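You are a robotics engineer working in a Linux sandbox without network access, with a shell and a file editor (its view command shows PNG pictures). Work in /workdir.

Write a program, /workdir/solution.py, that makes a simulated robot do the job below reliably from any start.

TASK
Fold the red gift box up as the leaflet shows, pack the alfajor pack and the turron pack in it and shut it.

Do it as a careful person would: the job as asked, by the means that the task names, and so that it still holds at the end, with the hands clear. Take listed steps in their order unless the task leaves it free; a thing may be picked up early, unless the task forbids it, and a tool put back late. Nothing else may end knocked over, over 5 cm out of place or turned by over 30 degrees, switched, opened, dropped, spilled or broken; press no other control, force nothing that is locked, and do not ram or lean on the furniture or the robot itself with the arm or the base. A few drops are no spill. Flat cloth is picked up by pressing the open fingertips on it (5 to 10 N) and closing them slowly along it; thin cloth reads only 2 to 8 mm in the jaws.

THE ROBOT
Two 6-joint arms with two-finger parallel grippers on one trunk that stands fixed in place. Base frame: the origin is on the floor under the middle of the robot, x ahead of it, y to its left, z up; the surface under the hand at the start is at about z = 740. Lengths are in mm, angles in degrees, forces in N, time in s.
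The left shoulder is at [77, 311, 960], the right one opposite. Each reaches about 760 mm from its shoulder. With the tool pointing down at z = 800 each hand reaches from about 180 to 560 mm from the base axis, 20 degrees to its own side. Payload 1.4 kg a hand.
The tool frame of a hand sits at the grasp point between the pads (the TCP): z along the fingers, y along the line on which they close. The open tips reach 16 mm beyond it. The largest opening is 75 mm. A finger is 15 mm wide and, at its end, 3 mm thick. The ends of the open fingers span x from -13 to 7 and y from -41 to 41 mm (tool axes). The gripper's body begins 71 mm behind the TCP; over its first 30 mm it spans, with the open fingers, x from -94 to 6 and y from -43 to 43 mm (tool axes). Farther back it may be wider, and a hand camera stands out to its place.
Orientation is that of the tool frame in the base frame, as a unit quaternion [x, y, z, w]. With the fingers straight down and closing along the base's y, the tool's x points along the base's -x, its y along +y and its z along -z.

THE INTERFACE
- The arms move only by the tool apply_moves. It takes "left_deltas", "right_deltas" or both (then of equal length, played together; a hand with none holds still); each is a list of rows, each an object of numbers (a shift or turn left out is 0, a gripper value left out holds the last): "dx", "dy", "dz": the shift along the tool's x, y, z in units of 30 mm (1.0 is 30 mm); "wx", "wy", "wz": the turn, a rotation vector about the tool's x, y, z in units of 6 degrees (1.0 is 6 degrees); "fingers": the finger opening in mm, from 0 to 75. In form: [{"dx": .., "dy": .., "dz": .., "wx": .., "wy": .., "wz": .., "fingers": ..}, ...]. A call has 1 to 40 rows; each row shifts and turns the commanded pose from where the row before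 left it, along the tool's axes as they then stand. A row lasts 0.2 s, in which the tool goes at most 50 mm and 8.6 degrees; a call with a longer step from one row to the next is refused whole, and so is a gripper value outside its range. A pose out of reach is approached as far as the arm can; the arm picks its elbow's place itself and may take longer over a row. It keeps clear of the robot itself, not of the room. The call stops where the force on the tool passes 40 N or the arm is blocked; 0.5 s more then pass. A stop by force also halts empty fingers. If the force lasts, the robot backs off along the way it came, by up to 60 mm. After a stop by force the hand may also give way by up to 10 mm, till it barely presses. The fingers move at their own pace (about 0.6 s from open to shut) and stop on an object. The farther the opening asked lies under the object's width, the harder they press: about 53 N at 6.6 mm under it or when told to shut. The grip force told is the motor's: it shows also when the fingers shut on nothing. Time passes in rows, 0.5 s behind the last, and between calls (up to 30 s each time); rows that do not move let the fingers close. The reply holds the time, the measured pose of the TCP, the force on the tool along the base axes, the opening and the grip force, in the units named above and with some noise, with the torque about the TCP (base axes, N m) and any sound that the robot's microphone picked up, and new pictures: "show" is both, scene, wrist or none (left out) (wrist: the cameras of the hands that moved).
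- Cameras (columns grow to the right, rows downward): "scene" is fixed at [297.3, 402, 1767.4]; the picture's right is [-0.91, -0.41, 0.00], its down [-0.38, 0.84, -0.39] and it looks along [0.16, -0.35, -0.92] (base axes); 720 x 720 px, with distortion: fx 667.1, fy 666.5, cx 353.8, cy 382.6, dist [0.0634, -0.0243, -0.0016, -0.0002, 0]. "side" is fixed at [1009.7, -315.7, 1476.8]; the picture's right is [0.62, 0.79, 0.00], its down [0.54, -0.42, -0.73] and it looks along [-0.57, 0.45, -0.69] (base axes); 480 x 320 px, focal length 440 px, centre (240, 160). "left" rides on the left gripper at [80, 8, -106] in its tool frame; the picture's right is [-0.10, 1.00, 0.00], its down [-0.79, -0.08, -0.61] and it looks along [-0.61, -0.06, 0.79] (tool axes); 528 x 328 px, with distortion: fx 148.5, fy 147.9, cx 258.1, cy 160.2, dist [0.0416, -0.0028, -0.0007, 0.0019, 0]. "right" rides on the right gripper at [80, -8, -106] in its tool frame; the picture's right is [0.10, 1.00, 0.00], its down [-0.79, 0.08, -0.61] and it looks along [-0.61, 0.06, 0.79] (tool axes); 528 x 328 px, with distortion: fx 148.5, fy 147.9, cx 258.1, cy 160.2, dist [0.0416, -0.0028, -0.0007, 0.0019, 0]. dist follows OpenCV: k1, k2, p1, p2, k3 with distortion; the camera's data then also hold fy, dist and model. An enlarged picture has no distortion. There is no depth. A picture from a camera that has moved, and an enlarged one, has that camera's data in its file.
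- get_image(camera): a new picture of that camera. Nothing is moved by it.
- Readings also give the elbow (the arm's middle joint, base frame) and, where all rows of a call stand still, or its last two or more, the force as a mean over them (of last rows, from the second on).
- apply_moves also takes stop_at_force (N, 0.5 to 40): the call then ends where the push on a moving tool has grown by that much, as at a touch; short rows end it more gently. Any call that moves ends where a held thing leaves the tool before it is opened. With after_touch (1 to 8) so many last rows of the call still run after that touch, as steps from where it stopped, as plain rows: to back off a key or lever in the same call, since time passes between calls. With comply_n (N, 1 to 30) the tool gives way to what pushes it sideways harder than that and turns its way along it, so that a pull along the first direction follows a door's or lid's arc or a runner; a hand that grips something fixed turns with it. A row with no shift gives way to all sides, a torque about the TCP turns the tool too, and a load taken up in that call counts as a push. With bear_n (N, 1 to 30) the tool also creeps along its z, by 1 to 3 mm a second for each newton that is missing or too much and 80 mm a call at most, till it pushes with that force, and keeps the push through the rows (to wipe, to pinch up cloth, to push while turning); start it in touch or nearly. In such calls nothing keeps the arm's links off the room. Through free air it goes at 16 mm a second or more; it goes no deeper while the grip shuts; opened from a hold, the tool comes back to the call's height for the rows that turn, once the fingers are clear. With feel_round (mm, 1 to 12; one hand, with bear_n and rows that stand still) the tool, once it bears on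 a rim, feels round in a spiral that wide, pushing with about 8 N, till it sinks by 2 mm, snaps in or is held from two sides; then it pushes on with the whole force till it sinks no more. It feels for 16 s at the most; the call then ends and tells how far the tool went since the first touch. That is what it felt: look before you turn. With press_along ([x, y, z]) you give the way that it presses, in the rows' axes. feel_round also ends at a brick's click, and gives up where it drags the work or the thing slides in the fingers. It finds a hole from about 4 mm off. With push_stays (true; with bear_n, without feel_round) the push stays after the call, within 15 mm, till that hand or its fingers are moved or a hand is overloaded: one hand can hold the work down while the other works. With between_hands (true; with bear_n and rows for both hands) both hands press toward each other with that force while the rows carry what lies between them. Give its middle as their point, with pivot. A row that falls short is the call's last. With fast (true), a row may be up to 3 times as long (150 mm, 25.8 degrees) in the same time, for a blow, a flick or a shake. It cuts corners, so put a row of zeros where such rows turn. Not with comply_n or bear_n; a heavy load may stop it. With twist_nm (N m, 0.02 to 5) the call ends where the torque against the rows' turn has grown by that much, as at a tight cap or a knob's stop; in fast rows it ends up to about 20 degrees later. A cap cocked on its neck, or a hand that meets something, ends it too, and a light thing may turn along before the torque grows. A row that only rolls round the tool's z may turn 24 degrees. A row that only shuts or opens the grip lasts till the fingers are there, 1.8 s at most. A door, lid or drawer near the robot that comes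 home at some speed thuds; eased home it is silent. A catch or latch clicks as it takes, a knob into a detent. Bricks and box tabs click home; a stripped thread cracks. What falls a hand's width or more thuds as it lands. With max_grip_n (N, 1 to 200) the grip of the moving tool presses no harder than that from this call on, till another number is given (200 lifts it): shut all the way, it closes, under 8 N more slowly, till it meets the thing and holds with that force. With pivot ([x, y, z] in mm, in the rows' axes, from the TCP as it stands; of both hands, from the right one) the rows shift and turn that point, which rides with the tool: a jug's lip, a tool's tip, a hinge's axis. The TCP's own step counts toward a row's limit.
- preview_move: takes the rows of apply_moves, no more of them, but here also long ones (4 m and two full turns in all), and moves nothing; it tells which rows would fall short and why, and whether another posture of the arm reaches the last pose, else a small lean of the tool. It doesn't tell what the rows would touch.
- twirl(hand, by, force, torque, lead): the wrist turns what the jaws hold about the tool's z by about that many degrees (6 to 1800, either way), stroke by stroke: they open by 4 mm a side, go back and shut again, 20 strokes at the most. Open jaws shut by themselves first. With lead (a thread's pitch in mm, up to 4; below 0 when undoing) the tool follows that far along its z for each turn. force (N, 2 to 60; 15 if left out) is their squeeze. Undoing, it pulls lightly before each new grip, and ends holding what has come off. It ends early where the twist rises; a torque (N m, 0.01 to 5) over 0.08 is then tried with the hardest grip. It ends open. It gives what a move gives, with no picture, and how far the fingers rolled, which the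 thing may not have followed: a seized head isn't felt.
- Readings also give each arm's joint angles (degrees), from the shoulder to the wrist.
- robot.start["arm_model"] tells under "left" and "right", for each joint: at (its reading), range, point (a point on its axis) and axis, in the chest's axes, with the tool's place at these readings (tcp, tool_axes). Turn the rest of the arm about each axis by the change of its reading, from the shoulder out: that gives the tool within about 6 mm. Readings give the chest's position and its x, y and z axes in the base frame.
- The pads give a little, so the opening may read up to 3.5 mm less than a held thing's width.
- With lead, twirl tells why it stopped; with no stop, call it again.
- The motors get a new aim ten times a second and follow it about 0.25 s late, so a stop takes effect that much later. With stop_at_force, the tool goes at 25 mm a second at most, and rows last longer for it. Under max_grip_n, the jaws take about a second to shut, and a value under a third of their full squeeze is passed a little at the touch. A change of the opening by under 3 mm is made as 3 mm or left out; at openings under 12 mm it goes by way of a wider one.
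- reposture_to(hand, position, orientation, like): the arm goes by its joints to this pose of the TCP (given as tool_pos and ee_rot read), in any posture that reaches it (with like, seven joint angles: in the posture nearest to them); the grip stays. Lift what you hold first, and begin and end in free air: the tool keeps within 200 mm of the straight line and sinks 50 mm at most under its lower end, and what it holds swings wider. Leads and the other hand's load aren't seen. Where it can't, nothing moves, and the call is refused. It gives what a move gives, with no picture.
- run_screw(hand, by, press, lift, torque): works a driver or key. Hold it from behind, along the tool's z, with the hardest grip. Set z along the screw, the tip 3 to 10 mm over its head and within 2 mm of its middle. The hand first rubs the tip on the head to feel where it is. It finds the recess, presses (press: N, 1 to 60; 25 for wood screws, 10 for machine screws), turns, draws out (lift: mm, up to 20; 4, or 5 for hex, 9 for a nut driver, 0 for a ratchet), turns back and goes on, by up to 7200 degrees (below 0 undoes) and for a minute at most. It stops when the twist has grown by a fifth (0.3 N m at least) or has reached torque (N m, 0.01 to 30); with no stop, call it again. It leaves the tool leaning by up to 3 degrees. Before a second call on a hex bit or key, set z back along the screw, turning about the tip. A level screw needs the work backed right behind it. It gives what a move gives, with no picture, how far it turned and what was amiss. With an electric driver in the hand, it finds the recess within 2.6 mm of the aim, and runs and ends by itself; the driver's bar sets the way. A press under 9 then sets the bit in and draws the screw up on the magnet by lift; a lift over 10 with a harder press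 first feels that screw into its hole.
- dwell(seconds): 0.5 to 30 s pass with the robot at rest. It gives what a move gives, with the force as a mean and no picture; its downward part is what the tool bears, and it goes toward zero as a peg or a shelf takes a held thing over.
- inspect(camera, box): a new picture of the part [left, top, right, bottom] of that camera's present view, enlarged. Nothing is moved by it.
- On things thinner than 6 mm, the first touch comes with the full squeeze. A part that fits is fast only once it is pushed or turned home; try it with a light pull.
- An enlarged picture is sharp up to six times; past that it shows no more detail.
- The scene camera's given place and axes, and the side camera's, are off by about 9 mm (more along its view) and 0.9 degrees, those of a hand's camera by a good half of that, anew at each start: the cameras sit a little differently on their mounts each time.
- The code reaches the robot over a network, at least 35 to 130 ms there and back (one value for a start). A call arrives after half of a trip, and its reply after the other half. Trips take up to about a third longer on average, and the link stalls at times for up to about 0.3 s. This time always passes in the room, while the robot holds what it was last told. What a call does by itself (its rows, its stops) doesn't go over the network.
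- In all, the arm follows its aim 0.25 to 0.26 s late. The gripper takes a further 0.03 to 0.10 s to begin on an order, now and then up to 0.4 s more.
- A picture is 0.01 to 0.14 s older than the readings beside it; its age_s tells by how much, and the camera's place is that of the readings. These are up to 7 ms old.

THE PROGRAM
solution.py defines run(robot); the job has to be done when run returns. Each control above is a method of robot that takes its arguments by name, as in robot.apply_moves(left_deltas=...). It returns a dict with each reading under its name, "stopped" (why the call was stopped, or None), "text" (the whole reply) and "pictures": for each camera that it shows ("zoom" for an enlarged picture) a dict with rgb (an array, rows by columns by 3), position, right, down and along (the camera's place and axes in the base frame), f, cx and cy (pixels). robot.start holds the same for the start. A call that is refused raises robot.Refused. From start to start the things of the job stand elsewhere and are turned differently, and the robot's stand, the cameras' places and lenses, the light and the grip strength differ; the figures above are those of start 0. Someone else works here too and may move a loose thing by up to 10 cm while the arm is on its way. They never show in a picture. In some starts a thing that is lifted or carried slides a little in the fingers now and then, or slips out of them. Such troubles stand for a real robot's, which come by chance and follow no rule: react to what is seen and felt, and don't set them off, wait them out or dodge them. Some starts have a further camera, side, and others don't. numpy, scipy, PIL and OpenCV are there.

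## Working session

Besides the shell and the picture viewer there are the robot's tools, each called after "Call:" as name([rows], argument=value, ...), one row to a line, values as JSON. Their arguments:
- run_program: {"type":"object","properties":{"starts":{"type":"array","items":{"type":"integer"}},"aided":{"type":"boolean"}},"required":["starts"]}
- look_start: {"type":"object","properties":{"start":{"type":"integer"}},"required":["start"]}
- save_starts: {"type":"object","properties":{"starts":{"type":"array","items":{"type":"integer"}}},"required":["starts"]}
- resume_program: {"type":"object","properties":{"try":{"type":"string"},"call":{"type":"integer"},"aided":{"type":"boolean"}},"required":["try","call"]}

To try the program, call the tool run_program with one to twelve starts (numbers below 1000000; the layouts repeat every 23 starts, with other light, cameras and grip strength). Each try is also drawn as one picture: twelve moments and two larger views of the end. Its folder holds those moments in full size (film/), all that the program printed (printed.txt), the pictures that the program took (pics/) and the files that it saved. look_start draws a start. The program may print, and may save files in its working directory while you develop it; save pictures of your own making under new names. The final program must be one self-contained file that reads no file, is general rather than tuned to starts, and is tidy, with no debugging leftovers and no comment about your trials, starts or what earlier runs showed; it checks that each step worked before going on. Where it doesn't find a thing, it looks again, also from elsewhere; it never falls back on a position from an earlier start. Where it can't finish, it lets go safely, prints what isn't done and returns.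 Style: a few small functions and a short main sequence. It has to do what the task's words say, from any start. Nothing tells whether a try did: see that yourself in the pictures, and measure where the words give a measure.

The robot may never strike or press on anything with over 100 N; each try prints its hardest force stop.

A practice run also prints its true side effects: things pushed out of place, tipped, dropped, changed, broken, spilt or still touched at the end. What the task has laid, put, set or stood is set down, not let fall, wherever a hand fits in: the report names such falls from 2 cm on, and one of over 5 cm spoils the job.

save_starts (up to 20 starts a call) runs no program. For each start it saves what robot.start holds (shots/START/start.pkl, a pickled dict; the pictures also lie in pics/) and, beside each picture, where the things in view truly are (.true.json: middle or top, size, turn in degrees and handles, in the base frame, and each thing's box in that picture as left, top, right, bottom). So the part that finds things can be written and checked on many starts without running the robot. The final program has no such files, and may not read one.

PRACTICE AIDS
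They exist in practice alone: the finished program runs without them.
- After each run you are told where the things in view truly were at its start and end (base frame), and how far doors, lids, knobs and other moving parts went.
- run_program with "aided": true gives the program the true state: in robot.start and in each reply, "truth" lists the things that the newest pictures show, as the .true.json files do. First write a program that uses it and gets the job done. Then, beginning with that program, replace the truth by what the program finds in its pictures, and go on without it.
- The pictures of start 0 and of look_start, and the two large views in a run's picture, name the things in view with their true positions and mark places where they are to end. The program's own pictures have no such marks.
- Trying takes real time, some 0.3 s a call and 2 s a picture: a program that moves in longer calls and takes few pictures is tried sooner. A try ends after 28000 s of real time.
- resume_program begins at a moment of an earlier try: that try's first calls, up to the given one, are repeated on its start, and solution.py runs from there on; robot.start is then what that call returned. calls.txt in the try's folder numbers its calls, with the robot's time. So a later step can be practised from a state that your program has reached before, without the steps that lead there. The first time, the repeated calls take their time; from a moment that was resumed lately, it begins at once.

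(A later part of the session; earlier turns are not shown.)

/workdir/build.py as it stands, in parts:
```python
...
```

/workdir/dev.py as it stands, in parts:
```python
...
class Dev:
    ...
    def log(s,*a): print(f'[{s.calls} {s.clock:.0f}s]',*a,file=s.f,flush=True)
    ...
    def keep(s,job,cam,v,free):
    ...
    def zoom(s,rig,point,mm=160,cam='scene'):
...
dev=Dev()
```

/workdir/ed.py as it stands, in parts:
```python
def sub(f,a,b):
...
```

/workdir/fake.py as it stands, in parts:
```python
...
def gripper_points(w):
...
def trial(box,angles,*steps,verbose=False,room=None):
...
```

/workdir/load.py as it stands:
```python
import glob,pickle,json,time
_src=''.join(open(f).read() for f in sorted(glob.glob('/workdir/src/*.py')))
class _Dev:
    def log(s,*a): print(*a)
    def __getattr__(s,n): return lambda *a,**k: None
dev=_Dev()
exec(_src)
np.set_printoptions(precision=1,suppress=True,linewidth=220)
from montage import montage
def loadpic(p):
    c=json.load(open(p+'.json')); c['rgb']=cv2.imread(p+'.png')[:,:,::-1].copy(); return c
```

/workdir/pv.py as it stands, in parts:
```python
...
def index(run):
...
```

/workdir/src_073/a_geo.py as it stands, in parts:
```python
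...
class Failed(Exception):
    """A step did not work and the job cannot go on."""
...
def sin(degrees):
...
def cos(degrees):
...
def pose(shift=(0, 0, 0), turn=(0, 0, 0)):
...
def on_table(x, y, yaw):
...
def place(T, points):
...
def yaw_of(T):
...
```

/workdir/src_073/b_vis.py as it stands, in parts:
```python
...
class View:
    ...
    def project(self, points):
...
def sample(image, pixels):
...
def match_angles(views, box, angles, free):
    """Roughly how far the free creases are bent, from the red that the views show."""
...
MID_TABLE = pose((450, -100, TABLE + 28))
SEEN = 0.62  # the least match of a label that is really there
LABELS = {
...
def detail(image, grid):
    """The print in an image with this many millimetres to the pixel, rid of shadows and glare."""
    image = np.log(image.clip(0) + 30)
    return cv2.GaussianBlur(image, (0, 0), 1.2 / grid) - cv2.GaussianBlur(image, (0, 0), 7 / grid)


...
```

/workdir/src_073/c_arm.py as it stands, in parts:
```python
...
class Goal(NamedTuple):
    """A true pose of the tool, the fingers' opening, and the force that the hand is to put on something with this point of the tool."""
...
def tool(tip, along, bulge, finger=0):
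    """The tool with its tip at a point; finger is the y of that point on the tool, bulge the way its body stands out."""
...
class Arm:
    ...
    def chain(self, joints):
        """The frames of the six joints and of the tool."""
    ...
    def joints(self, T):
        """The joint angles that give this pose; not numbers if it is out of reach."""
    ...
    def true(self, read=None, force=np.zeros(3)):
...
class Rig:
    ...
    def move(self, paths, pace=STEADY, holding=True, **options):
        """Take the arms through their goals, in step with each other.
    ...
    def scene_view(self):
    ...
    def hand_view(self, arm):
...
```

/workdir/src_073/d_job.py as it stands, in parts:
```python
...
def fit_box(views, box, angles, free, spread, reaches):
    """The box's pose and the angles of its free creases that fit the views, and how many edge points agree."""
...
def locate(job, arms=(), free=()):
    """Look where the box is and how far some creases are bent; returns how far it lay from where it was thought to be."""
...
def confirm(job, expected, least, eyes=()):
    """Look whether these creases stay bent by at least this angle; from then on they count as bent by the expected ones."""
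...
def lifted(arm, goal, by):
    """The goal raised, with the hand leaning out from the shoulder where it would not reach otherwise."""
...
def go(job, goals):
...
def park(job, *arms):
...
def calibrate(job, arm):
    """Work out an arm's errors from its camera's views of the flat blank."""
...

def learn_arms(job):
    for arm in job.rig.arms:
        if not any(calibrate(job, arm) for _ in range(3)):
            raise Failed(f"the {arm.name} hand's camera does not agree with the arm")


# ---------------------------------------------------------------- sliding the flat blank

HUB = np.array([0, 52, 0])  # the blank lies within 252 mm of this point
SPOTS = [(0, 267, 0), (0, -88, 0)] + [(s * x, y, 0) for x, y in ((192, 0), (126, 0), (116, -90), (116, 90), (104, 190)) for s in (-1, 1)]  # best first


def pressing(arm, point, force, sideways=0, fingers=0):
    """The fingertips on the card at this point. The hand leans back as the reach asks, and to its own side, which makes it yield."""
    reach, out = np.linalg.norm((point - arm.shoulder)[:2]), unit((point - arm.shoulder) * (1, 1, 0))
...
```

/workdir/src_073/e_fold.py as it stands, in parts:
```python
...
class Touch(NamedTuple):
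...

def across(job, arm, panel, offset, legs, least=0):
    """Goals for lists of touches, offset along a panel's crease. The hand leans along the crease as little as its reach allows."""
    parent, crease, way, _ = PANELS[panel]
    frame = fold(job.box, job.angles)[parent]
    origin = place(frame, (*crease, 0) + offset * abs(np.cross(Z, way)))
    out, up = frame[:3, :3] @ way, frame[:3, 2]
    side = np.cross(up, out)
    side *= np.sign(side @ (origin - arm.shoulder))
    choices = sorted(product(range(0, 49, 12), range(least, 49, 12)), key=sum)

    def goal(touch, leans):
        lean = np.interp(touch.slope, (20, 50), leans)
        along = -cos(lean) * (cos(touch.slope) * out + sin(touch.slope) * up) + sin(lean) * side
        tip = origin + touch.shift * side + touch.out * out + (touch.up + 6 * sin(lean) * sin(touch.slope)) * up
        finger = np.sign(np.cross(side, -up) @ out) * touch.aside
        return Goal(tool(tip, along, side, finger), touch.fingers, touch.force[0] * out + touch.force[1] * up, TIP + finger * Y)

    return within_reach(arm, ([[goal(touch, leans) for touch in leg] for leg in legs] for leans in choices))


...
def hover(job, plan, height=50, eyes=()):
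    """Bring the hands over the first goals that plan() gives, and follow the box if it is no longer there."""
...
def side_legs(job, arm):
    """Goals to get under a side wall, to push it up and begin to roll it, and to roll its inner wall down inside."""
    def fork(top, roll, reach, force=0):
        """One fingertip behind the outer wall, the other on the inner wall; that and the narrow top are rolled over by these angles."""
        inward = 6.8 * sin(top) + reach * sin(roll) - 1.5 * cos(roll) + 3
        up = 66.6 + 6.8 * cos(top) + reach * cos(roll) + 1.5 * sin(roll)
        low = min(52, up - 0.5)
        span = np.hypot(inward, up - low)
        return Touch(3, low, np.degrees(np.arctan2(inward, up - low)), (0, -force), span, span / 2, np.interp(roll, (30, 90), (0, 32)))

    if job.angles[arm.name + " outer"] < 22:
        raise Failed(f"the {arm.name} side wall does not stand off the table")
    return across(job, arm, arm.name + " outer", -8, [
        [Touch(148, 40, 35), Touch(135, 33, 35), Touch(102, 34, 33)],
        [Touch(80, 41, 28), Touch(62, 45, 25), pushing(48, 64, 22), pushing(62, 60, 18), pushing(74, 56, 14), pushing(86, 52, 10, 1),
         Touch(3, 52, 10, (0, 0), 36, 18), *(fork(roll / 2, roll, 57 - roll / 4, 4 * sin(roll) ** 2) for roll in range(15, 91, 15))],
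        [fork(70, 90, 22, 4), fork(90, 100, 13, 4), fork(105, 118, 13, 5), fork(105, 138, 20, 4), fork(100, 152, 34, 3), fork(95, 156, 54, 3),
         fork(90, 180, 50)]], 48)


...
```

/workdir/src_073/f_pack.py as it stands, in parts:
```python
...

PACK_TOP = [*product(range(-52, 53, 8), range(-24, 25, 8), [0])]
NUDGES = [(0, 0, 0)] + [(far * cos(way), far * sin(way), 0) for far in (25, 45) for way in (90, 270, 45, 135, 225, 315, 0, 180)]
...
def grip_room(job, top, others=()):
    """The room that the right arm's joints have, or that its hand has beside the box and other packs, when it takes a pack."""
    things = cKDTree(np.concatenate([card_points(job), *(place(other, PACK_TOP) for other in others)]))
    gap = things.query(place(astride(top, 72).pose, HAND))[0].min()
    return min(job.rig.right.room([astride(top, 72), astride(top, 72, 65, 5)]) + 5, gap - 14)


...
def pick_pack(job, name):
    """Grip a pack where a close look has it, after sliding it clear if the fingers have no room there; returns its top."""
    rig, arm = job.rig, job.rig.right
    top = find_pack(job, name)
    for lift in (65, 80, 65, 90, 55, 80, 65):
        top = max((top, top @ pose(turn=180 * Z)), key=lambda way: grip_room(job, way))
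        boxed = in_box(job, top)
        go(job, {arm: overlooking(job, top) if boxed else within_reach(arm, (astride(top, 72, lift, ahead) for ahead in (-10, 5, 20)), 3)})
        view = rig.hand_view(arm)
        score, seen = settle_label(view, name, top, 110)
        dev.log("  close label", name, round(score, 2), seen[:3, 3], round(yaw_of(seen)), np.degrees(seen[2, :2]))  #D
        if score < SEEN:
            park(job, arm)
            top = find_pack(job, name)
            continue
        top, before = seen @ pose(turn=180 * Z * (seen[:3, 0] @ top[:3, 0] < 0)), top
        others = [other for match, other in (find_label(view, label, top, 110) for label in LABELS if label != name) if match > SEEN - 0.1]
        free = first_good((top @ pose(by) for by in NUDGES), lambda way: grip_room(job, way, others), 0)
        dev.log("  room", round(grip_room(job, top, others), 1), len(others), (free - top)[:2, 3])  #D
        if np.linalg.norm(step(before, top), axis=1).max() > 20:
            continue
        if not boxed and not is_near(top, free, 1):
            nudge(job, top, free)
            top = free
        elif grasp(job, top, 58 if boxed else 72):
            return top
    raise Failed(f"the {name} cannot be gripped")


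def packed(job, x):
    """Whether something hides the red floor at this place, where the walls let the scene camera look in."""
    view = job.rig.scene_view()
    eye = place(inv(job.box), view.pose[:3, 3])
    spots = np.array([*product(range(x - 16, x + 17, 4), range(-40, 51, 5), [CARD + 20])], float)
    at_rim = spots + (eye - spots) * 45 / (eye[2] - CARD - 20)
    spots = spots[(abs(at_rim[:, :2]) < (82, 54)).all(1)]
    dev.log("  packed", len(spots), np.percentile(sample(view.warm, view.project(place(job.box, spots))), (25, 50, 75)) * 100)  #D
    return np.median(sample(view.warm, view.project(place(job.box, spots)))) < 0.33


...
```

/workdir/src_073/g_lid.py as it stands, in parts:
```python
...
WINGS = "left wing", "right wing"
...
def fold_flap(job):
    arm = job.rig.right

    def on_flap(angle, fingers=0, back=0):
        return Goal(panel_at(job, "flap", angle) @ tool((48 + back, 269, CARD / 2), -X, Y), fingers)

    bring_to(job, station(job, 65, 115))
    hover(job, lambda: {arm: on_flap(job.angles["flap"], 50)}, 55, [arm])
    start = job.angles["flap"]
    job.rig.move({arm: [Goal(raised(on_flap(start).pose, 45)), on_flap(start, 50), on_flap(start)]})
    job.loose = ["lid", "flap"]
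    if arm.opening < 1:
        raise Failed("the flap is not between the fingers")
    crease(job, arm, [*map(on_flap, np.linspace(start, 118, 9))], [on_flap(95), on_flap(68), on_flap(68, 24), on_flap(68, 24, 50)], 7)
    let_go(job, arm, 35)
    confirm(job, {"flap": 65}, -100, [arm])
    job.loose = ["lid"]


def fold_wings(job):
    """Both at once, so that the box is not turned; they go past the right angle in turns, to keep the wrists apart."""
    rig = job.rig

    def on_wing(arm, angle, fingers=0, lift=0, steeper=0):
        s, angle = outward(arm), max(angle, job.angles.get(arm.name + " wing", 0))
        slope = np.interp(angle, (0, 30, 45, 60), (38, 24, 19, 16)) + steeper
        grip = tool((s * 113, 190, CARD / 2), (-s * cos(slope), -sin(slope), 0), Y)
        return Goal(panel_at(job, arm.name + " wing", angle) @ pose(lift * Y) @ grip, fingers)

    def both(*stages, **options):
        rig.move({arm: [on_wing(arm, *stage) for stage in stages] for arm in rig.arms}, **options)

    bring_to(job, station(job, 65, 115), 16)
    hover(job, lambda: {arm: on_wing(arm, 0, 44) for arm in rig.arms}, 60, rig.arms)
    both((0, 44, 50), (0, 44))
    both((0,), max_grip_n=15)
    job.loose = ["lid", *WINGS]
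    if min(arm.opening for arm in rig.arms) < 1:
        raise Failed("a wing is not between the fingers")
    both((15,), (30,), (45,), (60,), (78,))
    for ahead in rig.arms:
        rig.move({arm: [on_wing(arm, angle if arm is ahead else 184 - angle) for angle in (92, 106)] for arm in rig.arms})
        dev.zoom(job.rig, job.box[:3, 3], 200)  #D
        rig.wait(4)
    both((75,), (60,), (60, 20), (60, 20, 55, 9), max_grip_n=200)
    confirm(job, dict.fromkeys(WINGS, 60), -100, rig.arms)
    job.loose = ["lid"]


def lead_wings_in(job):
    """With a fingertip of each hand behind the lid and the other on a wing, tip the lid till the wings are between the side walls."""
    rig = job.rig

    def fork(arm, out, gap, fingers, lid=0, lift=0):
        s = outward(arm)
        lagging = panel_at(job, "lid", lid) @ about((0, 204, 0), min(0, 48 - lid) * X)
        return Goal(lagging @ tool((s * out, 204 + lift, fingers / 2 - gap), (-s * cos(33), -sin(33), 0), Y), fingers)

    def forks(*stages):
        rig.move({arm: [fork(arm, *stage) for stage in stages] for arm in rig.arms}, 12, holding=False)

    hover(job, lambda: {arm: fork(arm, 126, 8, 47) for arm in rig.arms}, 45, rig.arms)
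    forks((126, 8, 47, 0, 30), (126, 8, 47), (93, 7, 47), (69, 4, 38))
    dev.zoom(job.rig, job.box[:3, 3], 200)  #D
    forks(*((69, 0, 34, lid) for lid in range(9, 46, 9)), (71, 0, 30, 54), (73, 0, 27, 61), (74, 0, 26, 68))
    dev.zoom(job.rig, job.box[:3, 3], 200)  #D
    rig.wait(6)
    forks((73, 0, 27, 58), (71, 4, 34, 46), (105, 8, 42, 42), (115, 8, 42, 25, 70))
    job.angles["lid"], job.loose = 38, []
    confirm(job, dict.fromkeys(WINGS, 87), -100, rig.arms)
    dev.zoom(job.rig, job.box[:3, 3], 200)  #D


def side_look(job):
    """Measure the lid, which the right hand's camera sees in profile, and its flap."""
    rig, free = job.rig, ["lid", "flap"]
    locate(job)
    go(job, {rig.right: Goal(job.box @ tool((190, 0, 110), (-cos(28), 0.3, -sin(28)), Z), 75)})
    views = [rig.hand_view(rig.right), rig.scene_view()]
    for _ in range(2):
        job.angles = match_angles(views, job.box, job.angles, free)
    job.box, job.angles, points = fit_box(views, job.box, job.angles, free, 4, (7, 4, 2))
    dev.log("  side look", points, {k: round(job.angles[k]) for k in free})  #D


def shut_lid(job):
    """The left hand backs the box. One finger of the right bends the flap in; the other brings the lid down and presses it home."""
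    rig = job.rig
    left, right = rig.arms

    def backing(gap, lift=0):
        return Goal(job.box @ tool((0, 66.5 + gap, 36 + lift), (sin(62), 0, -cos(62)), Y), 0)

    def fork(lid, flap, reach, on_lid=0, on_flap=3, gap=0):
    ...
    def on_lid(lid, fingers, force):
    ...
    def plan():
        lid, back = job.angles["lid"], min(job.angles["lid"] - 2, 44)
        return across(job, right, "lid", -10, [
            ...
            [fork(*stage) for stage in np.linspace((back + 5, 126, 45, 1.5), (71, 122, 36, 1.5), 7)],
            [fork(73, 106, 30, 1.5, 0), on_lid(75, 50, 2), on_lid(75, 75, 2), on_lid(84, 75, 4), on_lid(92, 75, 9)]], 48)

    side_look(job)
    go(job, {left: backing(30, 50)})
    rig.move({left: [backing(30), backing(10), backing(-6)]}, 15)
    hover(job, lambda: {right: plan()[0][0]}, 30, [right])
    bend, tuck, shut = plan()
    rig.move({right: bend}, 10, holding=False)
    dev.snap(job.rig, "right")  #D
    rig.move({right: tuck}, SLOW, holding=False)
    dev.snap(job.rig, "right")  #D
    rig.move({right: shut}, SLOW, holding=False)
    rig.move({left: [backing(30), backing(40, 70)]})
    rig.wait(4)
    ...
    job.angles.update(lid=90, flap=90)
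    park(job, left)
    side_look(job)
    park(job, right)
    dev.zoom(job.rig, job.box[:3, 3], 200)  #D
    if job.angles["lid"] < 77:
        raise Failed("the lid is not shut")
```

```bash
cd /workdir && export OMP_NUM_THREADS=1 && cat > /tmp/e1.py <<'EOF'
from ed import sub
# A
sub('d','''def learn_arms(job):
    for arm in job.rig.arms:
        if not any(calibrate(job, arm) for _ in range(3)):
            raise Failed(f"the {arm.name} hand's camera does not agree with the arm")
''','''def learn_arms(job):
    """Calibrate both arms. What they agree on is the scene camera's error, so all places are shifted by that."""
    rig = job.rig
    for arm in rig.arms:
        if not any(calibrate(job, arm) for _ in range(3)):
            raise Failed(f"the {arm.name} hand's camera does not agree with the arm")
    reads = {arm: tool((400, 130 * arm.side, 780), -Z, X) for arm in rig.arms}
    shift = np.mean([(read - arm.true(read))[:3, 3] for arm, read in reads.items()], 0) * (1, 1, 0)
    rig.scene_pose, job.box = pose(shift) @ rig.scene_pose, pose(shift) @ job.box
    job.near, job.far, job.right = job.near + shift[0], job.far + shift[0], job.right + shift[1]
    for arm in rig.arms:
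        arm.errors[6:9] += shift
    dev.log("shift", shift)  #D
''')
# B
sub('f','return np.median(sample(view.warm, view.project(place(job.box, spots)))) < 0.33','return np.percentile(sample(view.warm, view.project(place(job.box, spots))), 25) < 0.33')
# D
sub('b','''    return cv2.GaussianBlur(image, (0, 0), 1.2 / grid) - cv2.GaussianBlur(image, (0, 0), 7 / grid)
''','''    lines = cv2.GaussianBlur(image, (0, 0), 1.2 / grid) - cv2.GaussianBlur(image, (0, 0), 7 / grid)
    return lines / np.sqrt(cv2.GaussianBlur((lines ** 2).mean(2), (0, 0), 5 / grid) + 0.05 ** 2)[..., None]
''')
sub('b','SEEN = 0.62','SEEN = 0.57')
sub('f','PACK_TOP = [*product(range(-52, 53, 8), range(-24, 25, 8), [0])]','PACK = [*product(range(-52, 53, 8), range(-24, 25, 8), (0, -10, -20))]  # points of a pack, from the middle of its top')
sub('f','place(other, PACK_TOP)','place(other, PACK)')
sub('f','if match > SEEN - 0.1]','if match > SEEN - 0.05]')
# E
sub('g','confirm(job, {"flap": 65}, -100, [arm])','confirm(job, {"flap": 65}, 35, [arm])')
sub('g','confirm(job, dict.fromkeys(WINGS, 60), -100, rig.arms)','confirm(job, dict.fromkeys(WINGS, 60), 35, rig.arms)')
s=open('src/g_lid.py').read()
a=s.index('def side_look'); b=s.index('def shut_lid')
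s=s[:a]+s[b:]
s=s.replace('def lead_wings_in','''def side_look(job):
    """Measure the box with its lid, which the right hand's camera sees in profile; returns the lid's angle."""
    rig, free = job.rig, ["lid", "flap"]
    go(job, {rig.right: Goal(job.box @ tool((190, 0, 110), (-cos(28), 0.3, -sin(28)), Z), 75)})
    views = [rig.hand_view(rig.right), rig.scene_view()]
    for arm, seen in zip(("side", "sidescene"), views): dev.keep(job, arm, seen, free)  #D
    for _ in range(2):
        job.angles = match_angles(views, job.box, job.angles, free)
    job.box, job.angles, points = fit_box(views, job.box, job.angles, free, 5, (9, 5, 3, 2))
    dev.log("  side look", job.box[:2, 3], round(yaw_of(job.box), 1), points, {k: round(job.angles[k]) for k in free})  #D
    return job.angles["lid"]


def lead_wings_in''')
open('src/g_lid.py','w').write(s)
sub('g','''    job.angles["lid"], job.loose = 38, []
    confirm(job, dict.fromkeys(WINGS, 87), -100, rig.arms)
    dev.zoom(job.rig, job.box[:3, 3], 200)  #D
''','''    job.angles.update(dict.fromkeys(WINGS, 87), lid=38)
    locate(job)
    if side_look(job) < 25:
        job.angles.update(dict.fromkeys(WINGS, 60))
        raise Failed("the wings are not between the side walls")
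    job.loose = []
''')
sub('g','''    side_look(job)
    go(job, {left: backing(30, 50)})
    rig.move({left: [backing(30), backing(10), backing(-6)]}, 15)
    hover(job, lambda: {right: plan()[0][0]}, 30, [right])
    bend, tuck, shut = plan()
''','''    go(job, {left: backing(30, 50)})
    rig.move({left: [backing(30), backing(10), backing(-6)]}, 15)
    job.box = job.box @ pose(-5 * Y)
    side_look(job)
    bend, tuck, shut = plan()
    go(job, {right: lifted(right, bend[0], 30)})
''')
sub('g','''    park(job, left)
    side_look(job)
    park(job, right)
    dev.zoom(job.rig, job.box[:3, 3], 200)  #D
    if job.angles["lid"] < 77:
        raise Failed("the lid is not shut")
''','''    park(job, left)
    locate(job)
    if side_look(job) < 77:
        raise Failed("the lid is not shut")
    park(job, right)
    dev.zoom(job.rig, job.box[:3, 3], 200)  #D
''')
EOF
PYTHONPATH=. python3 /tmp/e1.py && python3 build.py quiet retry=all && cat t28.py && timeout 500 python3 t28.py "[0,3]" | tail -20
for d in runs/07[23]*; do echo $d $(awk '/before shut_lid/{on=1} on' $d/log.txt | grep -E "truth" | sed -n '1p;4p' | sed -E 's/.*truth \(\[([0-9.]+), ([-0-9.]+).*\], ([-0-9.]+).*/\1 \2 \3/'); done
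```

```text
1737 lines
exec(open('fake.py').read())
import sys,os
from multiprocessing import Pool
ROOM={0:(260,760,-128),1:(192,690,-180),2:(296,740,-66),3:(236,724,-24),4:(284,720,10),5:(224,688,-120),6:(272,752,-252),7:(348,868,-152),8:(296,756,-216),9:(268,760,-110),10:(236,724,-54),11:(176,664,-112),12:(292,712,-124),13:(168,652,-197),14:(240,672,-136),15:(244,700,29),16:(304,780,-152),17:(188,655,-174),18:(280,736,-148),19:(236,696,-170),20:(244,744,-192),21:(336,792,-64),22:(152,620,-144)}
if not os.path.exists('packs.pkl'):
    P={}
    for n in range(23):
        st=pickle.load(open(f'shots/{n}/start.pkl','rb')); v=View(st['pictures']['scene']); box,v.pose=find_blank(v)
        P[n]=box,{k:find_label(v,k,pose((450,-100,TABLE+28)),380) for k in LABELS}
    pickle.dump(P,open('packs.pkl','wb'))
P=pickle.load(open('packs.pkl','rb'))
class V: pass
Rig.scene_view=lambda s:None; Rig.hand_view=lambda s,a:None
packed=lambda *a:True
STEPS=eval(sys.argv[2]) if len(sys.argv)>2 else (loosen_front,loosen_flap,raise_back_wall,raise_front_wall,fold_left_ears,fold_right_ears,close_right_side,close_left_side,pack_alfajor,pack_turron,fold_flap,fold_wings,lead_wings_in,shut_lid)
Fake.hold=lambda s,h: 48 if s.pack else 30 if s.lid else min(s.w[h],66)
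def f(n):
    global find_label
    box,packs=P[n]
    good=[p for s,p in packs.values() if s>0.6] or [pose((430,-200,768),30*Z)]
    def find_label(view,name,near,reach): return 1,(packs[name][1] if packs[name][0]>0.6 else good[0])
    global settle_label,nudge
    settle_label=find_label
    def nudge(job,top,free): out.append(f'NUDGE {grip_room(job,top):.0f} {(free-top)[:2,3]}'); packs.update({k:(s,free if is_near(p,top,5) or is_near(p@pose(turn=180*Z),top,5) else p) for k,(s,p) in packs.items()})
    job=Job(Fake()); F=job.rig.robot; F.job=job; job.box=box; job.near,job.far,job.right=ROOM[n]; out=[]
    for s in STEPS:
        F.track=[]; F.pack='pack' in s.__name__; F.lid=s is shut_lid; F.held=48 if F.pack else 2
        try: s(job)
        except Failed as e: out.append(f'FAILED {s.__name__} {e}'); break
        r=report(job); v=np.array(r[1:r.index(']')].split(),int) if r else np.full(6,999)
        if (v<(5,215,150,145,12,-9)).any(): out.append(f'{s.__name__} {r[:r.index(" at")]}')
    return f'{n} t={F.t:.0f} '+'; '.join(out)
with Pool(2) as p: print('\n'.join(p.map(f,eval(sys.argv[1]))))
runs/072_start121 427.0 80.0 -91.0 423.0 80.0 -90.0
runs/072_start122 437.0 65.0 -86.0 432.0 64.0 -85.0
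runs/072_start123
runs/072_start124 433.0 64.0 -88.0 429.0 64.0 -87.0
runs/072_start125 458.0 63.0 -87.0 453.0 63.0 -87.0
runs/072_start126
runs/072_start134 438.0 81.0 -90.0 433.0 80.0 -89.0
runs/072_start140 417.0 72.0 -88.0 413.0 72.0 -87.0
runs/072_start141 428.0 126.0 -86.0 425.0 126.0 -85.0
runs/072_start142 419.0 83.0 -88.0 416.0 83.0 -87.0
runs/072_start143 437.0 68.0 -88.0 433.0 68.0 -87.0
runs/072_start158 425.0 72.0 -88.0 421.0 72.0 -88.0
runs/073_start184
runs/073_start185 448.0 46.0 -88.0 443.0 45.0 -87.0
runs/073_start186 470.0 70.0 -81.0 465.0 69.0 -80.0
runs/073_start187 473.0 120.0 -84.0 469.0 119.0 -83.0
runs/073_start188 439.0 82.0 -91.0 435.0 81.0 -90.0
runs/073_start189 430.0 70.0 -91.0 424.0 70.0 -91.0
runs/073_start190 428.0 56.0 -91.0 423.0 55.0 -88.0
runs/073_start191 450.0 66.0 -85.0 443.0 65.0 -84.0
runs/073_start192 398.0 48.0 -81.0 388.0 45.0 -79.0
runs/073_start193 438.0 62.0 -90.0 434.0 61.0 -89.0
runs/073_start194 441.0 64.0 -83.0 438.0 64.0 -83.0
runs/073_start195 424.0 69.0 -89.0 419.0 68.0 -88.0multiprocessing.pool.RemoteTraceback: 
"""
Traceback (most recent call last):
  File "/workdir/t28.py", line 28, in f
    try: s(job)
         ~^^^^^
  File "<string>", line 1538, in lead_wings_in
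TypeError: '<' not supported between instances of 'NoneType' and 'int'
"""

The above exception was the direct cause of the following exception:

Traceback (most recent call last):
  File "/workdir/t28.py", line 33, in <module>
    with Pool(2) as p: print('\n'.join(p.map(f,eval(sys.argv[1]))))
                                       ~~~~~^^^^^^^^^^^^^^^^^^^^^
TypeError: '<' not supported between instances of 'NoneType' and 'int'
```

```bash
cd /workdir && cat fake.py; sed -n '320,332p' runs/073_start192/calls.txt; awk '/^\[32[2-8] /' runs/073_start192/log.txt | cut -c1-200
```

```text
# offline dry run: ideal robot; per call: joint room, wrist x, wrist gap, gripper gap, lowest body point, panels touched
exec(open('load.py').read())
from scipy.spatial import cKDTree
def _box(x0,x1,y0,y1,z0,z1,d=5):
    g=np.stack(np.meshgrid(*[np.linspace(a,b,max(2,int(abs(b-a)/d)+1)) for a,b in((x0,x1),(y0,y1),(z0,z1))],indexing='ij'),-1)
    m=np.ones(g.shape[:3],bool); m[1:-1,1:-1,1:-1]=False; return g[m]
_BODY=np.concatenate([_box(-95,7,-47,47,-86,-60),_box(75,101,-21,21,-134,-106),_box(-14,75,-4,4,-128,-120),
    np.array([(-44+30*cos(a),30*sin(a),z) for a in range(0,360,12) for z in range(-170,-86,6)])])
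_ZS=np.arange(16,-60,-3.)
_FING=np.array([(x,y,z) for z in _ZS for x in np.linspace(np.interp(-z,(-16,35,50),(-5,-50,-95)),7,int(4+(16-z)/4)) for y in(0,np.interp(-z,(-16,10,50),(2.5,7.5,27)))])
def gripper_points(w):
    F=_FING.copy(); F[:,1]=np.minimum(47,F[:,1]+w/2); return np.concatenate([F,F*(1,-1,1),_BODY])
_SPH=np.array([(cos(a)*cos(b),sin(a)*cos(b),sin(b)) for a in range(0,360,15) for b in range(-75,76,15)])
class Fake:
    class Refused(Exception): pass
    def __init__(s):
        s.T={}; s.w={'left':75,'right':75}; s.track=[]; s.t=0; s.n=0
        for h,sd in(('left',1),('right',-1)): s.T[h]=Arm(h,sd).parked(np.array([300,0,1800.])).pose
        s.start=s.reply()
    def reply(s):
        r=dict(text='click' if s.low() else '',stopped=None,clock=s.t)
        for h in s.T:
            r[h+'_tool_pos']=s.T[h][:3,3]; r[h+'_ee_rot']=Rotation.from_matrix(s.T[h][:3,:3]).as_quat(); r[h+'_contact_force']=[0,0,10]; r[h+'_gripper_width']=max(s.w[h],s.held); r[h+'_grasp_force']=0
        return r
    held=2
    def low(s): return any(place(T,(1,0,16))[2]<757 for T in s.T.values())
    def apply_moves(s,fast=False,**kw):
        import inspect
        rows={h:kw[h+'_deltas'] for h in s.T if h+'_deltas' in kw}; s.n+=1
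        who='/'.join(f.function for f in inspect.stack()[2:5][::-1] if f.function not in('trial','<module>'))+':'+''.join(h[0] for h in rows)
        for i in range(len(next(iter(rows.values())))):
            for h,R in rows.items():
                g=lambda *k: np.array([R[i].get(a,0) for a in k]); d,t=g('dx','dy','dz')*30,g('wx','wy','wz')*6
                assert np.linalg.norm(d)<(150 if fast else 50) and np.linalg.norm(t)<(25.8 if fast else 8.6),(d,t)
                T0=s.T[h]; s.T[h]=s.T[h]@pose(d,t); s.w[h]=R[i].get('fingers',s.w[h]) if kw.get("max_grip_n",200)>15 or kw.get("max_grip_n")==3 else max(R[i].get('fingers',s.w[h]),s.hold(h))
            s.t+=.2; s.track.append((s.n,who,dict(s.T),dict(s.w),s.job.box,dict(s.job.angles)))
        s.t+=.5; return s.reply()
    def hold(s,h): return min(s.w[h],66)
    def dwell(s,seconds): s.t+=seconds; return s.reply()
def locate(job,arms=(),free=(),turn=0):
    for k in free: job.angles.setdefault(k,0)
    return 0
def side_look(job): go(job,{job.rig.right: Goal(job.box @ tool((190, 0, 110), (-cos(28), 0.3, -sin(28)), Z), 75)})
_init=Rig.__init__
def _i(s,r): _init(s,r); s.scene_pose=pose((300,0,1800))
Rig.__init__=_i
dev.log=lambda *a:None
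_press=press
def press(job,goals,height=CARD):
    job.rig.move({arm: [Goal(raised(goal.pose, 6), goal.fingers)] for arm, goal in goals.items()})
    job.rig.move({arm: [Goal(goal.pose), Goal(goal.pose,goal.fingers)] for arm, goal in goals.items()}, 10)
    assert all(a.room(g)>0 for a,g in goals.items())
def touched(P,box,angles):
    out=set()
    for name,F in fold(box,angles).items():
        if name is None: continue
        q=place(inv(F),P); q=q[abs(q[:,2]-1.5)<3]; c=OUTLINES[name][:,:2].astype(np.float32)
        q=q[(q[:,:2]>c.min(0)).all(1)&(q[:,:2]<c.max(0)).all(1)]
        if any(cv2.pointPolygonTest(c,(float(x),float(y)),False)>0 for x,y,_ in q): out.add(''.join(w[0] for w in name.split()[:-1]).upper()+name.split()[-1])
    return out
def report(job,verbose=False):
    F=job.rig.robot; out={}; hits={}; names={}; last=None
    for n,who,T1,w,box,angles in F.track:
      for k in((.33,.67,1) if verbose and last else(1,)):
        T={h:last[h]@pose(*[k*v for v in step(last[h],T1[h])]) if last else T1[h] for h in T1}
        W={};G={};A={}
        for a in job.rig.arms:
            q=a.joints(T[a.name]); fr=a.chain(q); W[a.name]=np.linspace(fr[3][:3,3],fr[4][:3,3],5); G[a.name]=place(T[a.name],gripper_points(w[a.name]))
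            A[a.name]=(np.concatenate([W[a.name][::2],np.linspace(fr[2][:3,3],fr[3][:3,3],6)])[:,None]+42*_SPH).reshape(-1,3)
        row=[min(np.minimum(a.joints(T[a.name])-LIMITS[0],LIMITS[1]-a.joints(T[a.name])).min() for a in job.rig.arms),
             min(W[h][-1,0] for h in W),min(G[h][G[h][:,2]<930][:,0].min(initial=300) for h in W),np.linalg.norm(W['left'][:,None]-W['right'][None],axis=2).min(),
             min(99,cKDTree(np.r_[G['left'][::3],A['left']]).query(np.r_[G['right'][::3],A['right']],distance_upper_bound=99)[0].min()),min(G[h][2*len(_FING):,2].min() for h in W)-TABLE]
        out[n]=np.minimum(out.get(n,1e9),row); names[n]=who
        if verbose:
            for h in W:
                if h[0] in who.split(':')[1]: hits.setdefault(n,set()).update(h[0]+'.'+x for x in touched(np.r_[G[h][np.r_[_FING[:,2],_FING[:,2],_BODY[:,2]]<0],A[h]],box,angles))
      last=T1
    if verbose:
        for n,r in out.items():
            if verbose>1 or hits.get(n) or (r<(8,200,145,150,12,8)).any(): print('   ',n,names[n],r.round().astype(int),*sorted(hits.get(n,())))
    if not out: return ''
    A=np.array(list(out.values())); return f'{A.min(0).round().astype(int)} at {np.array(list(out))[A.argmin(0)]} t={F.t:.0f}'
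def trial(box,angles,*steps,verbose=False,room=None):
    job=Job(Fake()); job.rig.robot.job=job; job.fail=''; job.box=box; job.angles=dict(angles); job.near,job.far,job.right=room or (box[0,3]-125,box[0,3]+245,box[1,3]-165)
    try:
        for s in steps: s(job)
    except Failed as e: job.fail=f'FAILED {s.__name__} {e}'
    job.rep=report(job,verbose>0 and verbose)
    if verbose>=0: print(box[:2,3],job.right,job.rep,job.fail)
    return job
def bear_down(job,paths):
    job.rig.move({arm:[g._replace(force=0*g.force) for g in p] for arm,p in paths.items()})
    assert all(a.room(g)>0 for a,g in paths.items()); return True
320 622.4 s apply_moves
321 622.6 s get_image
322 623.3 s get_image
323 626.4 s apply_moves
324 626.6 s get_image
325 626.7 s get_image
326 629.8 s apply_moves
327 632.0 s apply_moves
328 634.1 s apply_moves
329 635.1 s apply_moves
330 636.4 s apply_moves
331 638.8 s apply_moves
332 640.0 s apply_moves
[322 622s]     truth ([380.0, 44.0, 741.0], -79.0, 0) LBe=90 LFe=90 Linner=98 Lwing=88 Louter=90 Ltop=81
[322 622s]   scene fit [421.1  68.9] -78.5 [147, 147, 145] {}
[323 626s]     R tip [ 461.5 -118.6  851.7] off [ 2.4 -1.3  1.7] F [0.6 0.1 0.6] w 74.9 g 0
[324 626s]     truth ([380.0, 44.0, 741.0], -79.0, 0) back=91 front=91 Lwing=88 lid=59 RBe=90 RFe=90 Rinner=98 Rwing=88 Router=90 Rtop=81 flap=70
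[325 626s]     truth ([380.0, 44.0, 741.0], -79.0, 0) back=91 front=91 Lwing=88 lid=59 RBe=90 RFe=90 Rinner=98 Rwing=88 Router=90 Rtop=81 flap=70
[325 626s]   side look 277 {'lid': 61, 'flap': 65}
[326 630s]     L tip [513.   86.8 830.2] off [-2.1 -0.5  4.2] F [ 0.4  0.2 -0.1] w 0.0 g 41
[327 632s]     L tip [480.8  82.7 774.7] off [ 1.   2.2 -1.3] F [ 1.3  0.5 -0.6] w 0.0 g 41
[328 634s] !! right hand out of reach, approached as far as the arm can: row 6 (row 6: the arm would meet the other arm; short by 52.0 mm and 7.0 degrees)
[328 634s]     R tip [372.3  68.9 938.5] off [ 2.6 -0.5 51.2] F [-0.5 -1.2 -0.4] w 74.9 g 0
[328 634s] FAILED shut_lid a move was cut short: a pose was out of reach
```

```bash
cd /workdir && export OMP_NUM_THREADS=1 && python3 - <<'EOF'
s=open('fake.py').read()
s=s.replace("Z), 75)})\n_init","Z), 75)}); return job.angles['lid']\n_init")
open('fake.py','w').write(s)
EOF
cat > t78.py <<'EOF'
exec(open('fake.py').read())
A={f'{s} {p}':90 for s in('left','right') for p in('outer','top','inner','front ear','back ear')}|dict(back=90,front=90)|{w:87 for w in WINGS}
for lid in (38,61):
  for box in (on_table(435,65,-85),):
    trial(box,A|dict(lid=lid,flap=65),shut_lid,verbose=2)
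EOF
python3 t78.py
```

```text
    1 shut_lid/go:l [ 13 261 300 806  99  80]
    2 shut_lid:l [ 13 261 300 819  99  30] l.LBear l.Linner l.Louter l.Ltop l.Lwing l.back l.lid
    3 shut_lid/side_look/go:r [ 13 261 283 511  99  30]
    4 shut_lid/go:r [  7 395 300 290  80  30]
    5 shut_lid:r [  9 375 300 250  56  30] r.flap
    6 shut_lid:r [ 29 301 278 262  58  30] r.flap r.lid
    7 shut_lid:r [ 29 302 278 251  52  30] r.flap r.lid
    8 shut_lid:l [ 28 353 300 260  53  30]
    9 shut_lid/let_go:r [ 28 353 300 280  55 100] r.flap
    10 shut_lid/park/go:l [  6 246 300 283  61 100]
    11 shut_lid/side_look/go:r [ 13 261 300 504  99  76]
    12 shut_lid/park/go:r [  6 246 300 798  99  76]
[435.  65.] -100.0 [  6 246 278 250  52  30] at [12 12  6  5  7  8] t=33 
    1 shut_lid/go:l [ 13 261 300 811  99  80]
    2 shut_lid:l [ 13 261 300 819  99  30] l.LBear l.Linner l.Louter l.Ltop l.Lwing l.back l.lid
    3 shut_lid/side_look/go:r [ 13 261 283 511  99  30]
    4 shut_lid/go:r [ 20 352 300 253  58  30]
    5 shut_lid:r [ 21 341 300 238  59  30] r.flap r.lid
    6 shut_lid:r [ 29 296 278 263  62  30] r.flap r.lid
    7 shut_lid:r [ 29 298 279 224  29  30] r.flap r.lid
    8 shut_lid:l [ 28 351 300 231  29  30]
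    9 shut_lid/let_go:r [ 28 351 300 253  37 100] r.lid
    10 shut_lid/park/go:l [  6 246 300 257  41 100]
    11 shut_lid/side_look/go:r [ 13 261 300 462  99  76]
    12 shut_lid/park/go:r [  6 246 300 798  99  76]
[435.  65.] -100.0 [  6 246 278 224  29  30] at [10 12  6  7  7  8] t=31 
```

```bash
cd /workdir && export OMP_NUM_THREADS=1 && cat > t78.py <<'EOF'
exec(open('fake.py').read())
A={f'{s} {p}':90 for s in('left','right') for p in('outer','top','inner','front ear','back ear')}|dict(back=90,front=90)|{w:87 for w in WINGS}
for lid in (38,61):
  for box in (on_table(380,44,-79),on_table(420,60,-80),on_table(425,60,-90),on_table(430,125,-85),on_table(405,65,-85)):
    job=trial(box,A|dict(lid=lid,flap=65),shut_lid,verbose=-1)
    F=job.rig.robot; out={}
    for n,who,T,w,b,a in F.track:
        G=[place(T[h],gripper_points(w[h])) for h in T]
        seg=[place(T[h],np.linspace((0,0,0),(-44,0,-166),12)) for h in T]
        cam=[place(T[h],[(88,0,-120)]) for h in T]
        r=[cKDTree(G[0][::3]).query(G[1][::3])[0].min(),cKDTree(seg[0]).query(seg[1])[0].min()]
        out[n]=np.minimum(out.get(n,1e9),r)
    print(lid,box[:2,3],yaw_of(box),job.fail,[tuple(out[k].round().astype(int).tolist()) for k in range(4,9)], [job.rig.right.joints(t[2]['right']).round() for t in F.track if t[0]==4][-1])
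EOF
python3 t78.py; grep -rh "meet the other" runs/*/log.txt | wc -l;  grep -rl "meet the other" runs/*/log.txt
```

```text
38 [380.  44.] -79.0  [(101, 185), (53, 118), (56, 115), (30, 113), (34, 154)] [ 51.  43.  50.  79.  -9. -50.]
38 [420.  60.] -80.0  [(100, 185), (56, 118), (59, 114), (53, 114), (53, 157)] [ 45.  45.  47.  73. -20. -53.]
38 [425.  60.] -90.0  [(100, 185), (56, 118), (59, 114), (53, 114), (54, 156)] [ 45.  45.  48.  69. -17. -42.]
38 [430. 125.] -85.0  [(100, 185), (59, 117), (61, 113), (73, 114), (75, 159)] [ 46.  50.  42.  62. -26. -43.]
38 [405.  65.] -85.0  [(100, 185), (56, 118), (59, 114), (53, 114), (54, 156)] [ 47.  42.  54.  68. -18. -46.]
61 [380.  44.] -79.0  [(85, 166), (54, 117), (61, 115), (7, 112), (10, 151)] [ 58.  43.  63.  71.   2. -43.]
61 [420.  60.] -80.0  [(85, 166), (54, 117), (61, 115), (6, 112), (9, 151)] [ 55.  56.  39.  82.   2. -45.]
61 [425.  60.] -90.0  [(88, 145), (61, 118), (63, 114), (29, 113), (33, 153)] [ 52.  47.  56.  66.  -5. -38.]
61 [430. 125.] -85.0  [(90, 166), (64, 118), (66, 114), (51, 113), (53, 156)] [ 52.  50.  52.  58. -14. -41.]
61 [405.  65.] -85.0  [(85, 166), (54, 117), (61, 115), (6, 112), (9, 150)] [ 57.  58.  36.  84.   3. -38.]
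8
runs/012_start18/log.txt
runs/012_start41/log.txt
runs/044_start6/log.txt
runs/073_start192/log.txt
```

```bash
cd /workdir && export OMP_NUM_THREADS=1 && cat > t78.py <<'EOF'
exec(open('fake.py').read())
A={f'{s} {p}':90 for s in('left','right') for p in('outer','top','inner','front ear','back ear')}|dict(back=90,front=90)|{w:87 for w in WINGS}
for lid in (38,50,61):
  for box in (on_table(380,44,-79),on_table(420,60,-80),on_table(425,60,-90),on_table(430,125,-85),on_table(405,65,-85)):
    job=trial(box,A|dict(lid=lid,flap=65),shut_lid,verbose=-1)
    F=job.rig.robot; out={}
    for n,who,T,w,b,a in F.track:
        L={}
        for arm in job.rig.arms:
            fr=np.array(arm.chain(arm.joints(T[arm.name])))[:,:3,3]
            L[arm.name]=[np.linspace(fr[2],fr[3],12),np.linspace(fr[3],fr[4],5),place(T[arm.name],np.linspace((-44,0,-60),(-44,0,-166),8))]
        r=[cKDTree(np.concatenate(L['left'])).query(p)[0].min() for p in L['right']]
        out[n]=np.minimum(out.get(n,1e9),r)
    print(lid,box[:2,3],round(yaw_of(box)),job.fail,[tuple(out[k].round().astype(int).tolist()) for k in range(4,9)])
EOF
python3 t78.py
```

```text
38 [380.  44.] -79  [(231, 205, 166), (214, 192, 161), (231, 201, 167), (216, 199, 185), (223, 216, 212)]
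38 [420.  60.] -80  [(274, 242, 179), (254, 225, 174), (266, 231, 180), (252, 229, 197), (258, 243, 219)]
38 [425.  60.] -90  [(270, 229, 163), (244, 209, 161), (249, 211, 169), (236, 211, 189), (238, 223, 217)]
38 [430. 125.] -85  [(283, 247, 172), (267, 236, 171), (274, 239, 183), (266, 241, 202), (271, 255, 224)]
38 [405.  65.] -85  [(264, 230, 169), (245, 215, 168), (255, 220, 175), (243, 220, 195), (249, 235, 218)]
50 [380.  44.] -79  [(223, 201, 171), (214, 194, 171), (273, 236, 188), (216, 199, 185), (223, 216, 212)]
50 [420.  60.] -80  [(225, 198, 164), (212, 189, 164), (262, 227, 183), (208, 192, 182), (213, 206, 206)]
50 [425.  60.] -90  [(218, 182, 147), (200, 171, 147), (239, 203, 173), (188, 172, 168), (190, 184, 184)]
50 [430. 125.] -85  [(274, 240, 175), (265, 236, 176), (291, 253, 197), (266, 241, 202), (271, 255, 224)]
50 [405.  65.] -85  [(213, 185, 156), (200, 178, 157), (250, 216, 180), (197, 182, 178), (201, 198, 198)]
61 [380.  44.] -79  [(175, 164, 163), (170, 163, 163), (239, 208, 176), (169, 164, 164), (177, 177, 182)]
61 [420.  60.] -80  [(173, 157, 154), (166, 155, 154), (228, 198, 171), (162, 155, 155), (166, 166, 172)]
61 [425.  60.] -90  [(206, 175, 149), (196, 172, 157), (239, 203, 173), (188, 172, 168), (190, 184, 184)]
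61 [430. 125.] -85  [(230, 201, 165), (224, 200, 169), (259, 224, 184), (222, 203, 188), (225, 216, 214)]
61 [405.  65.] -85  [(159, 144, 143), (152, 143, 143), (214, 187, 168), (149, 145, 146), (153, 153, 163)]
```

```bash
cd /workdir && export OMP_NUM_THREADS=1 && cat > /tmp/e2.py <<'EOF'
from ed import sub
sub('e','def across(job, arm, panel, offset, legs, least=0):','def across(job, arm, panel, offset, legs, least=(0, 0)):')
sub('e','''The hand leans along the crease as little as its reach allows."""''','''

    The hand leans along the crease as little as its reach allows, but by the least angles given for shallow and for steep touches.
    """''')
sub('e','choices = sorted(product(range(0, 49, 12), range(least, 49, 12)), key=sum)','choices = sorted(product(*(range(lean, 49, 12) for lean in least)), key=sum)')
sub('e','fork(90, 180, 50)]], 48)','fork(90, 180, 50)]], (0, 48))')
sub('g','on_lid(92, 75, 9)]], 48)','on_lid(92, 75, 9)]], (LEAN, 48))')
s=open('src/e_fold.py').read().replace("crease. \n","crease.\n"); open('src/e_fold.py','w').write(s)
EOF
PYTHONPATH=. python3 /tmp/e2.py; python3 build.py quiet retry=all; for l in 0 12 24; do echo LEAN $l; sed "s/^A=/LEAN=$l; A=/; s/for lid in (38,50,61)/for lid in (38,61)/; s/    print(lid,/    print(round(np.degrees(np.arcsin(T6[:3,2]@box[:3,0]))),lid,/; s/    F=job.rig.robot; out={}/    F=job.rig.robot; out={}; T6=[t for t in F.track if t[0]==7][-1][2]['right']/" t78.py > /tmp/t.py; python3 /tmp/t.py; done
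```

```text
1740 lines
LEAN 0
-11 38 [380.  44.] -79  [(231, 205, 166), (214, 192, 161), (231, 201, 167), (216, 199, 185), (223, 216, 212)]
-22 38 [420.  60.] -80  [(274, 242, 179), (254, 225, 174), (266, 231, 180), (252, 229, 197), (258, 243, 219)]
-21 38 [425.  60.] -90  [(270, 229, 163), (244, 209, 161), (249, 211, 169), (236, 211, 189), (238, 223, 217)]
-32 38 [430. 125.] -85  [(283, 247, 172), (267, 236, 171), (274, 239, 183), (266, 241, 202), (271, 255, 224)]
-21 38 [405.  65.] -85  [(264, 230, 169), (245, 215, 168), (255, 220, 175), (243, 220, 195), (249, 235, 218)]
0 61 [380.  44.] -79  [(175, 164, 163), (170, 163, 163), (239, 208, 176), (169, 164, 164), (177, 177, 182)]
0 61 [420.  60.] -80  [(173, 157, 154), (166, 155, 154), (228, 198, 171), (162, 155, 155), (166, 166, 172)]
-11 61 [425.  60.] -90  [(206, 175, 149), (196, 172, 157), (239, 203, 173), (188, 172, 168), (190, 184, 184)]
-21 61 [430. 125.] -85  [(230, 201, 165), (224, 200, 169), (259, 224, 184), (222, 203, 188), (225, 216, 214)]
0 61 [405.  65.] -85  [(159, 144, 143), (152, 143, 143), (214, 187, 168), (149, 145, 146), (153, 153, 163)]
LEAN 12
-11 38 [380.  44.] -79  [(231, 205, 166), (214, 192, 161), (231, 201, 167), (216, 199, 185), (223, 216, 212)]
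-22 38 [420.  60.] -80  [(274, 242, 179), (254, 225, 174), (266, 231, 180), (252, 229, 197), (258, 243, 219)]
-21 38 [425.  60.] -90  [(270, 229, 163), (244, 209, 161), (249, 211, 169), (236, 211, 189), (238, 223, 217)]
-32 38 [430. 125.] -85  [(283, 247, 172), (267, 236, 171), (274, 239, 183), (266, 241, 202), (271, 255, 224)]
-21 38 [405.  65.] -85  [(264, 230, 169), (245, 215, 168), (255, 220, 175), (243, 220, 195), (249, 235, 218)]
-11 61 [380.  44.] -79  [(222, 202, 177), (217, 200, 178), (273, 236, 188), (216, 199, 185), (223, 216, 212)]
-11 61 [420.  60.] -80  [(219, 195, 169), (212, 193, 174), (262, 227, 183), (208, 192, 182), (213, 206, 206)]
-11 61 [425.  60.] -90  [(206, 175, 149), (196, 172, 157), (239, 203, 173), (188, 172, 168), (190, 184, 184)]
-21 61 [430. 125.] -85  [(230, 201, 165), (224, 200, 169), (259, 224, 184), (222, 203, 188), (225, 216, 214)]
-11 61 [405.  65.] -85  [(206, 183, 159), (200, 181, 167), (250, 216, 180), (197, 182, 178), (201, 198, 198)]
LEAN 24
-22 38 [380.  44.] -79  [(271, 243, 184), (256, 229, 178), (273, 238, 184), (259, 236, 197), (268, 251, 219)]
-22 38 [420.  60.] -80  [(274, 242, 179), (254, 225, 174), (266, 231, 180), (252, 229, 197), (258, 243, 219)]
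-21 38 [425.  60.] -90  [(270, 229, 163), (244, 209, 161), (249, 211, 169), (236, 211, 189), (238, 223, 217)]
-32 38 [430. 125.] -85  [(283, 247, 172), (267, 236, 171), (274, 239, 183), (266, 241, 202), (271, 255, 224)]
-21 38 [405.  65.] -85  [(264, 230, 169), (245, 215, 168), (255, 220, 175), (243, 220, 195), (249, 235, 218)]
-22 61 [380.  44.] -79  [(265, 239, 194), (261, 237, 194), (304, 263, 201), (259, 236, 197), (268, 251, 219)]
-22 61 [420.  60.] -80  [(261, 233, 187), (255, 230, 189), (294, 255, 197), (252, 229, 197), (258, 243, 219)]
-21 61 [425.  60.] -90  [(247, 214, 167), (240, 211, 173), (273, 233, 186), (236, 211, 189), (238, 223, 217)]
-21 61 [430. 125.] -85  [(230, 201, 165), (224, 200, 169), (259, 224, 184), (222, 203, 188), (225, 216, 214)]
-21 61 [405.  65.] -85  [(250, 221, 176), (245, 220, 182), (284, 245, 193), (243, 220, 195), (249, 235, 218)]
```

```bash
cd /workdir && export OMP_NUM_THREADS=1 && sed -i 's/(LEAN, 48))/(24, 48))/' src/g_lid.py && python3 build.py quiet retry=all && timeout 500 python3 t28.py "[0,3,15,22]" | tail
```

```text
1740 lines
0 t=400 raise_front_wall [  6 246 228 170   7  30]; fold_left_ears [  6 168 219 350  99  27]; fold_flap [  1 261 300 721  99  82]
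3 t=297 loosen_front [  6 168 223 474  99  11]; raise_front_wall [  6 246 229 170   7  30]; fold_left_ears [  6 168 213 366  99  26]; close_right_side [  6 205 226 251  40  20]; NUDGE 14 [24.9 -2.2]; NUDGE 14 [-34.5 -28.9]; NUDGE 14 [-34.5 -28.9]; NUDGE 14 [-34.5 -28.9]; FAILED pack_alfajor the alfajor cannot be gripped
15 t=416 raise_front_wall [  6 246 229 171   7  30]; fold_left_ears [  5 168 153 374  99  26]; fold_flap [  1 261 300 650  99  82]; fold_wings [  0 261 275 150  58  71]
22 t=407 raise_front_wall [  6 246 204 170   7  30]; fold_left_ears [  6 168 196 344  99  26]; close_right_side [  8 168 200 251  39  20]; fold_flap [  1 261 300 713  99  82]
```

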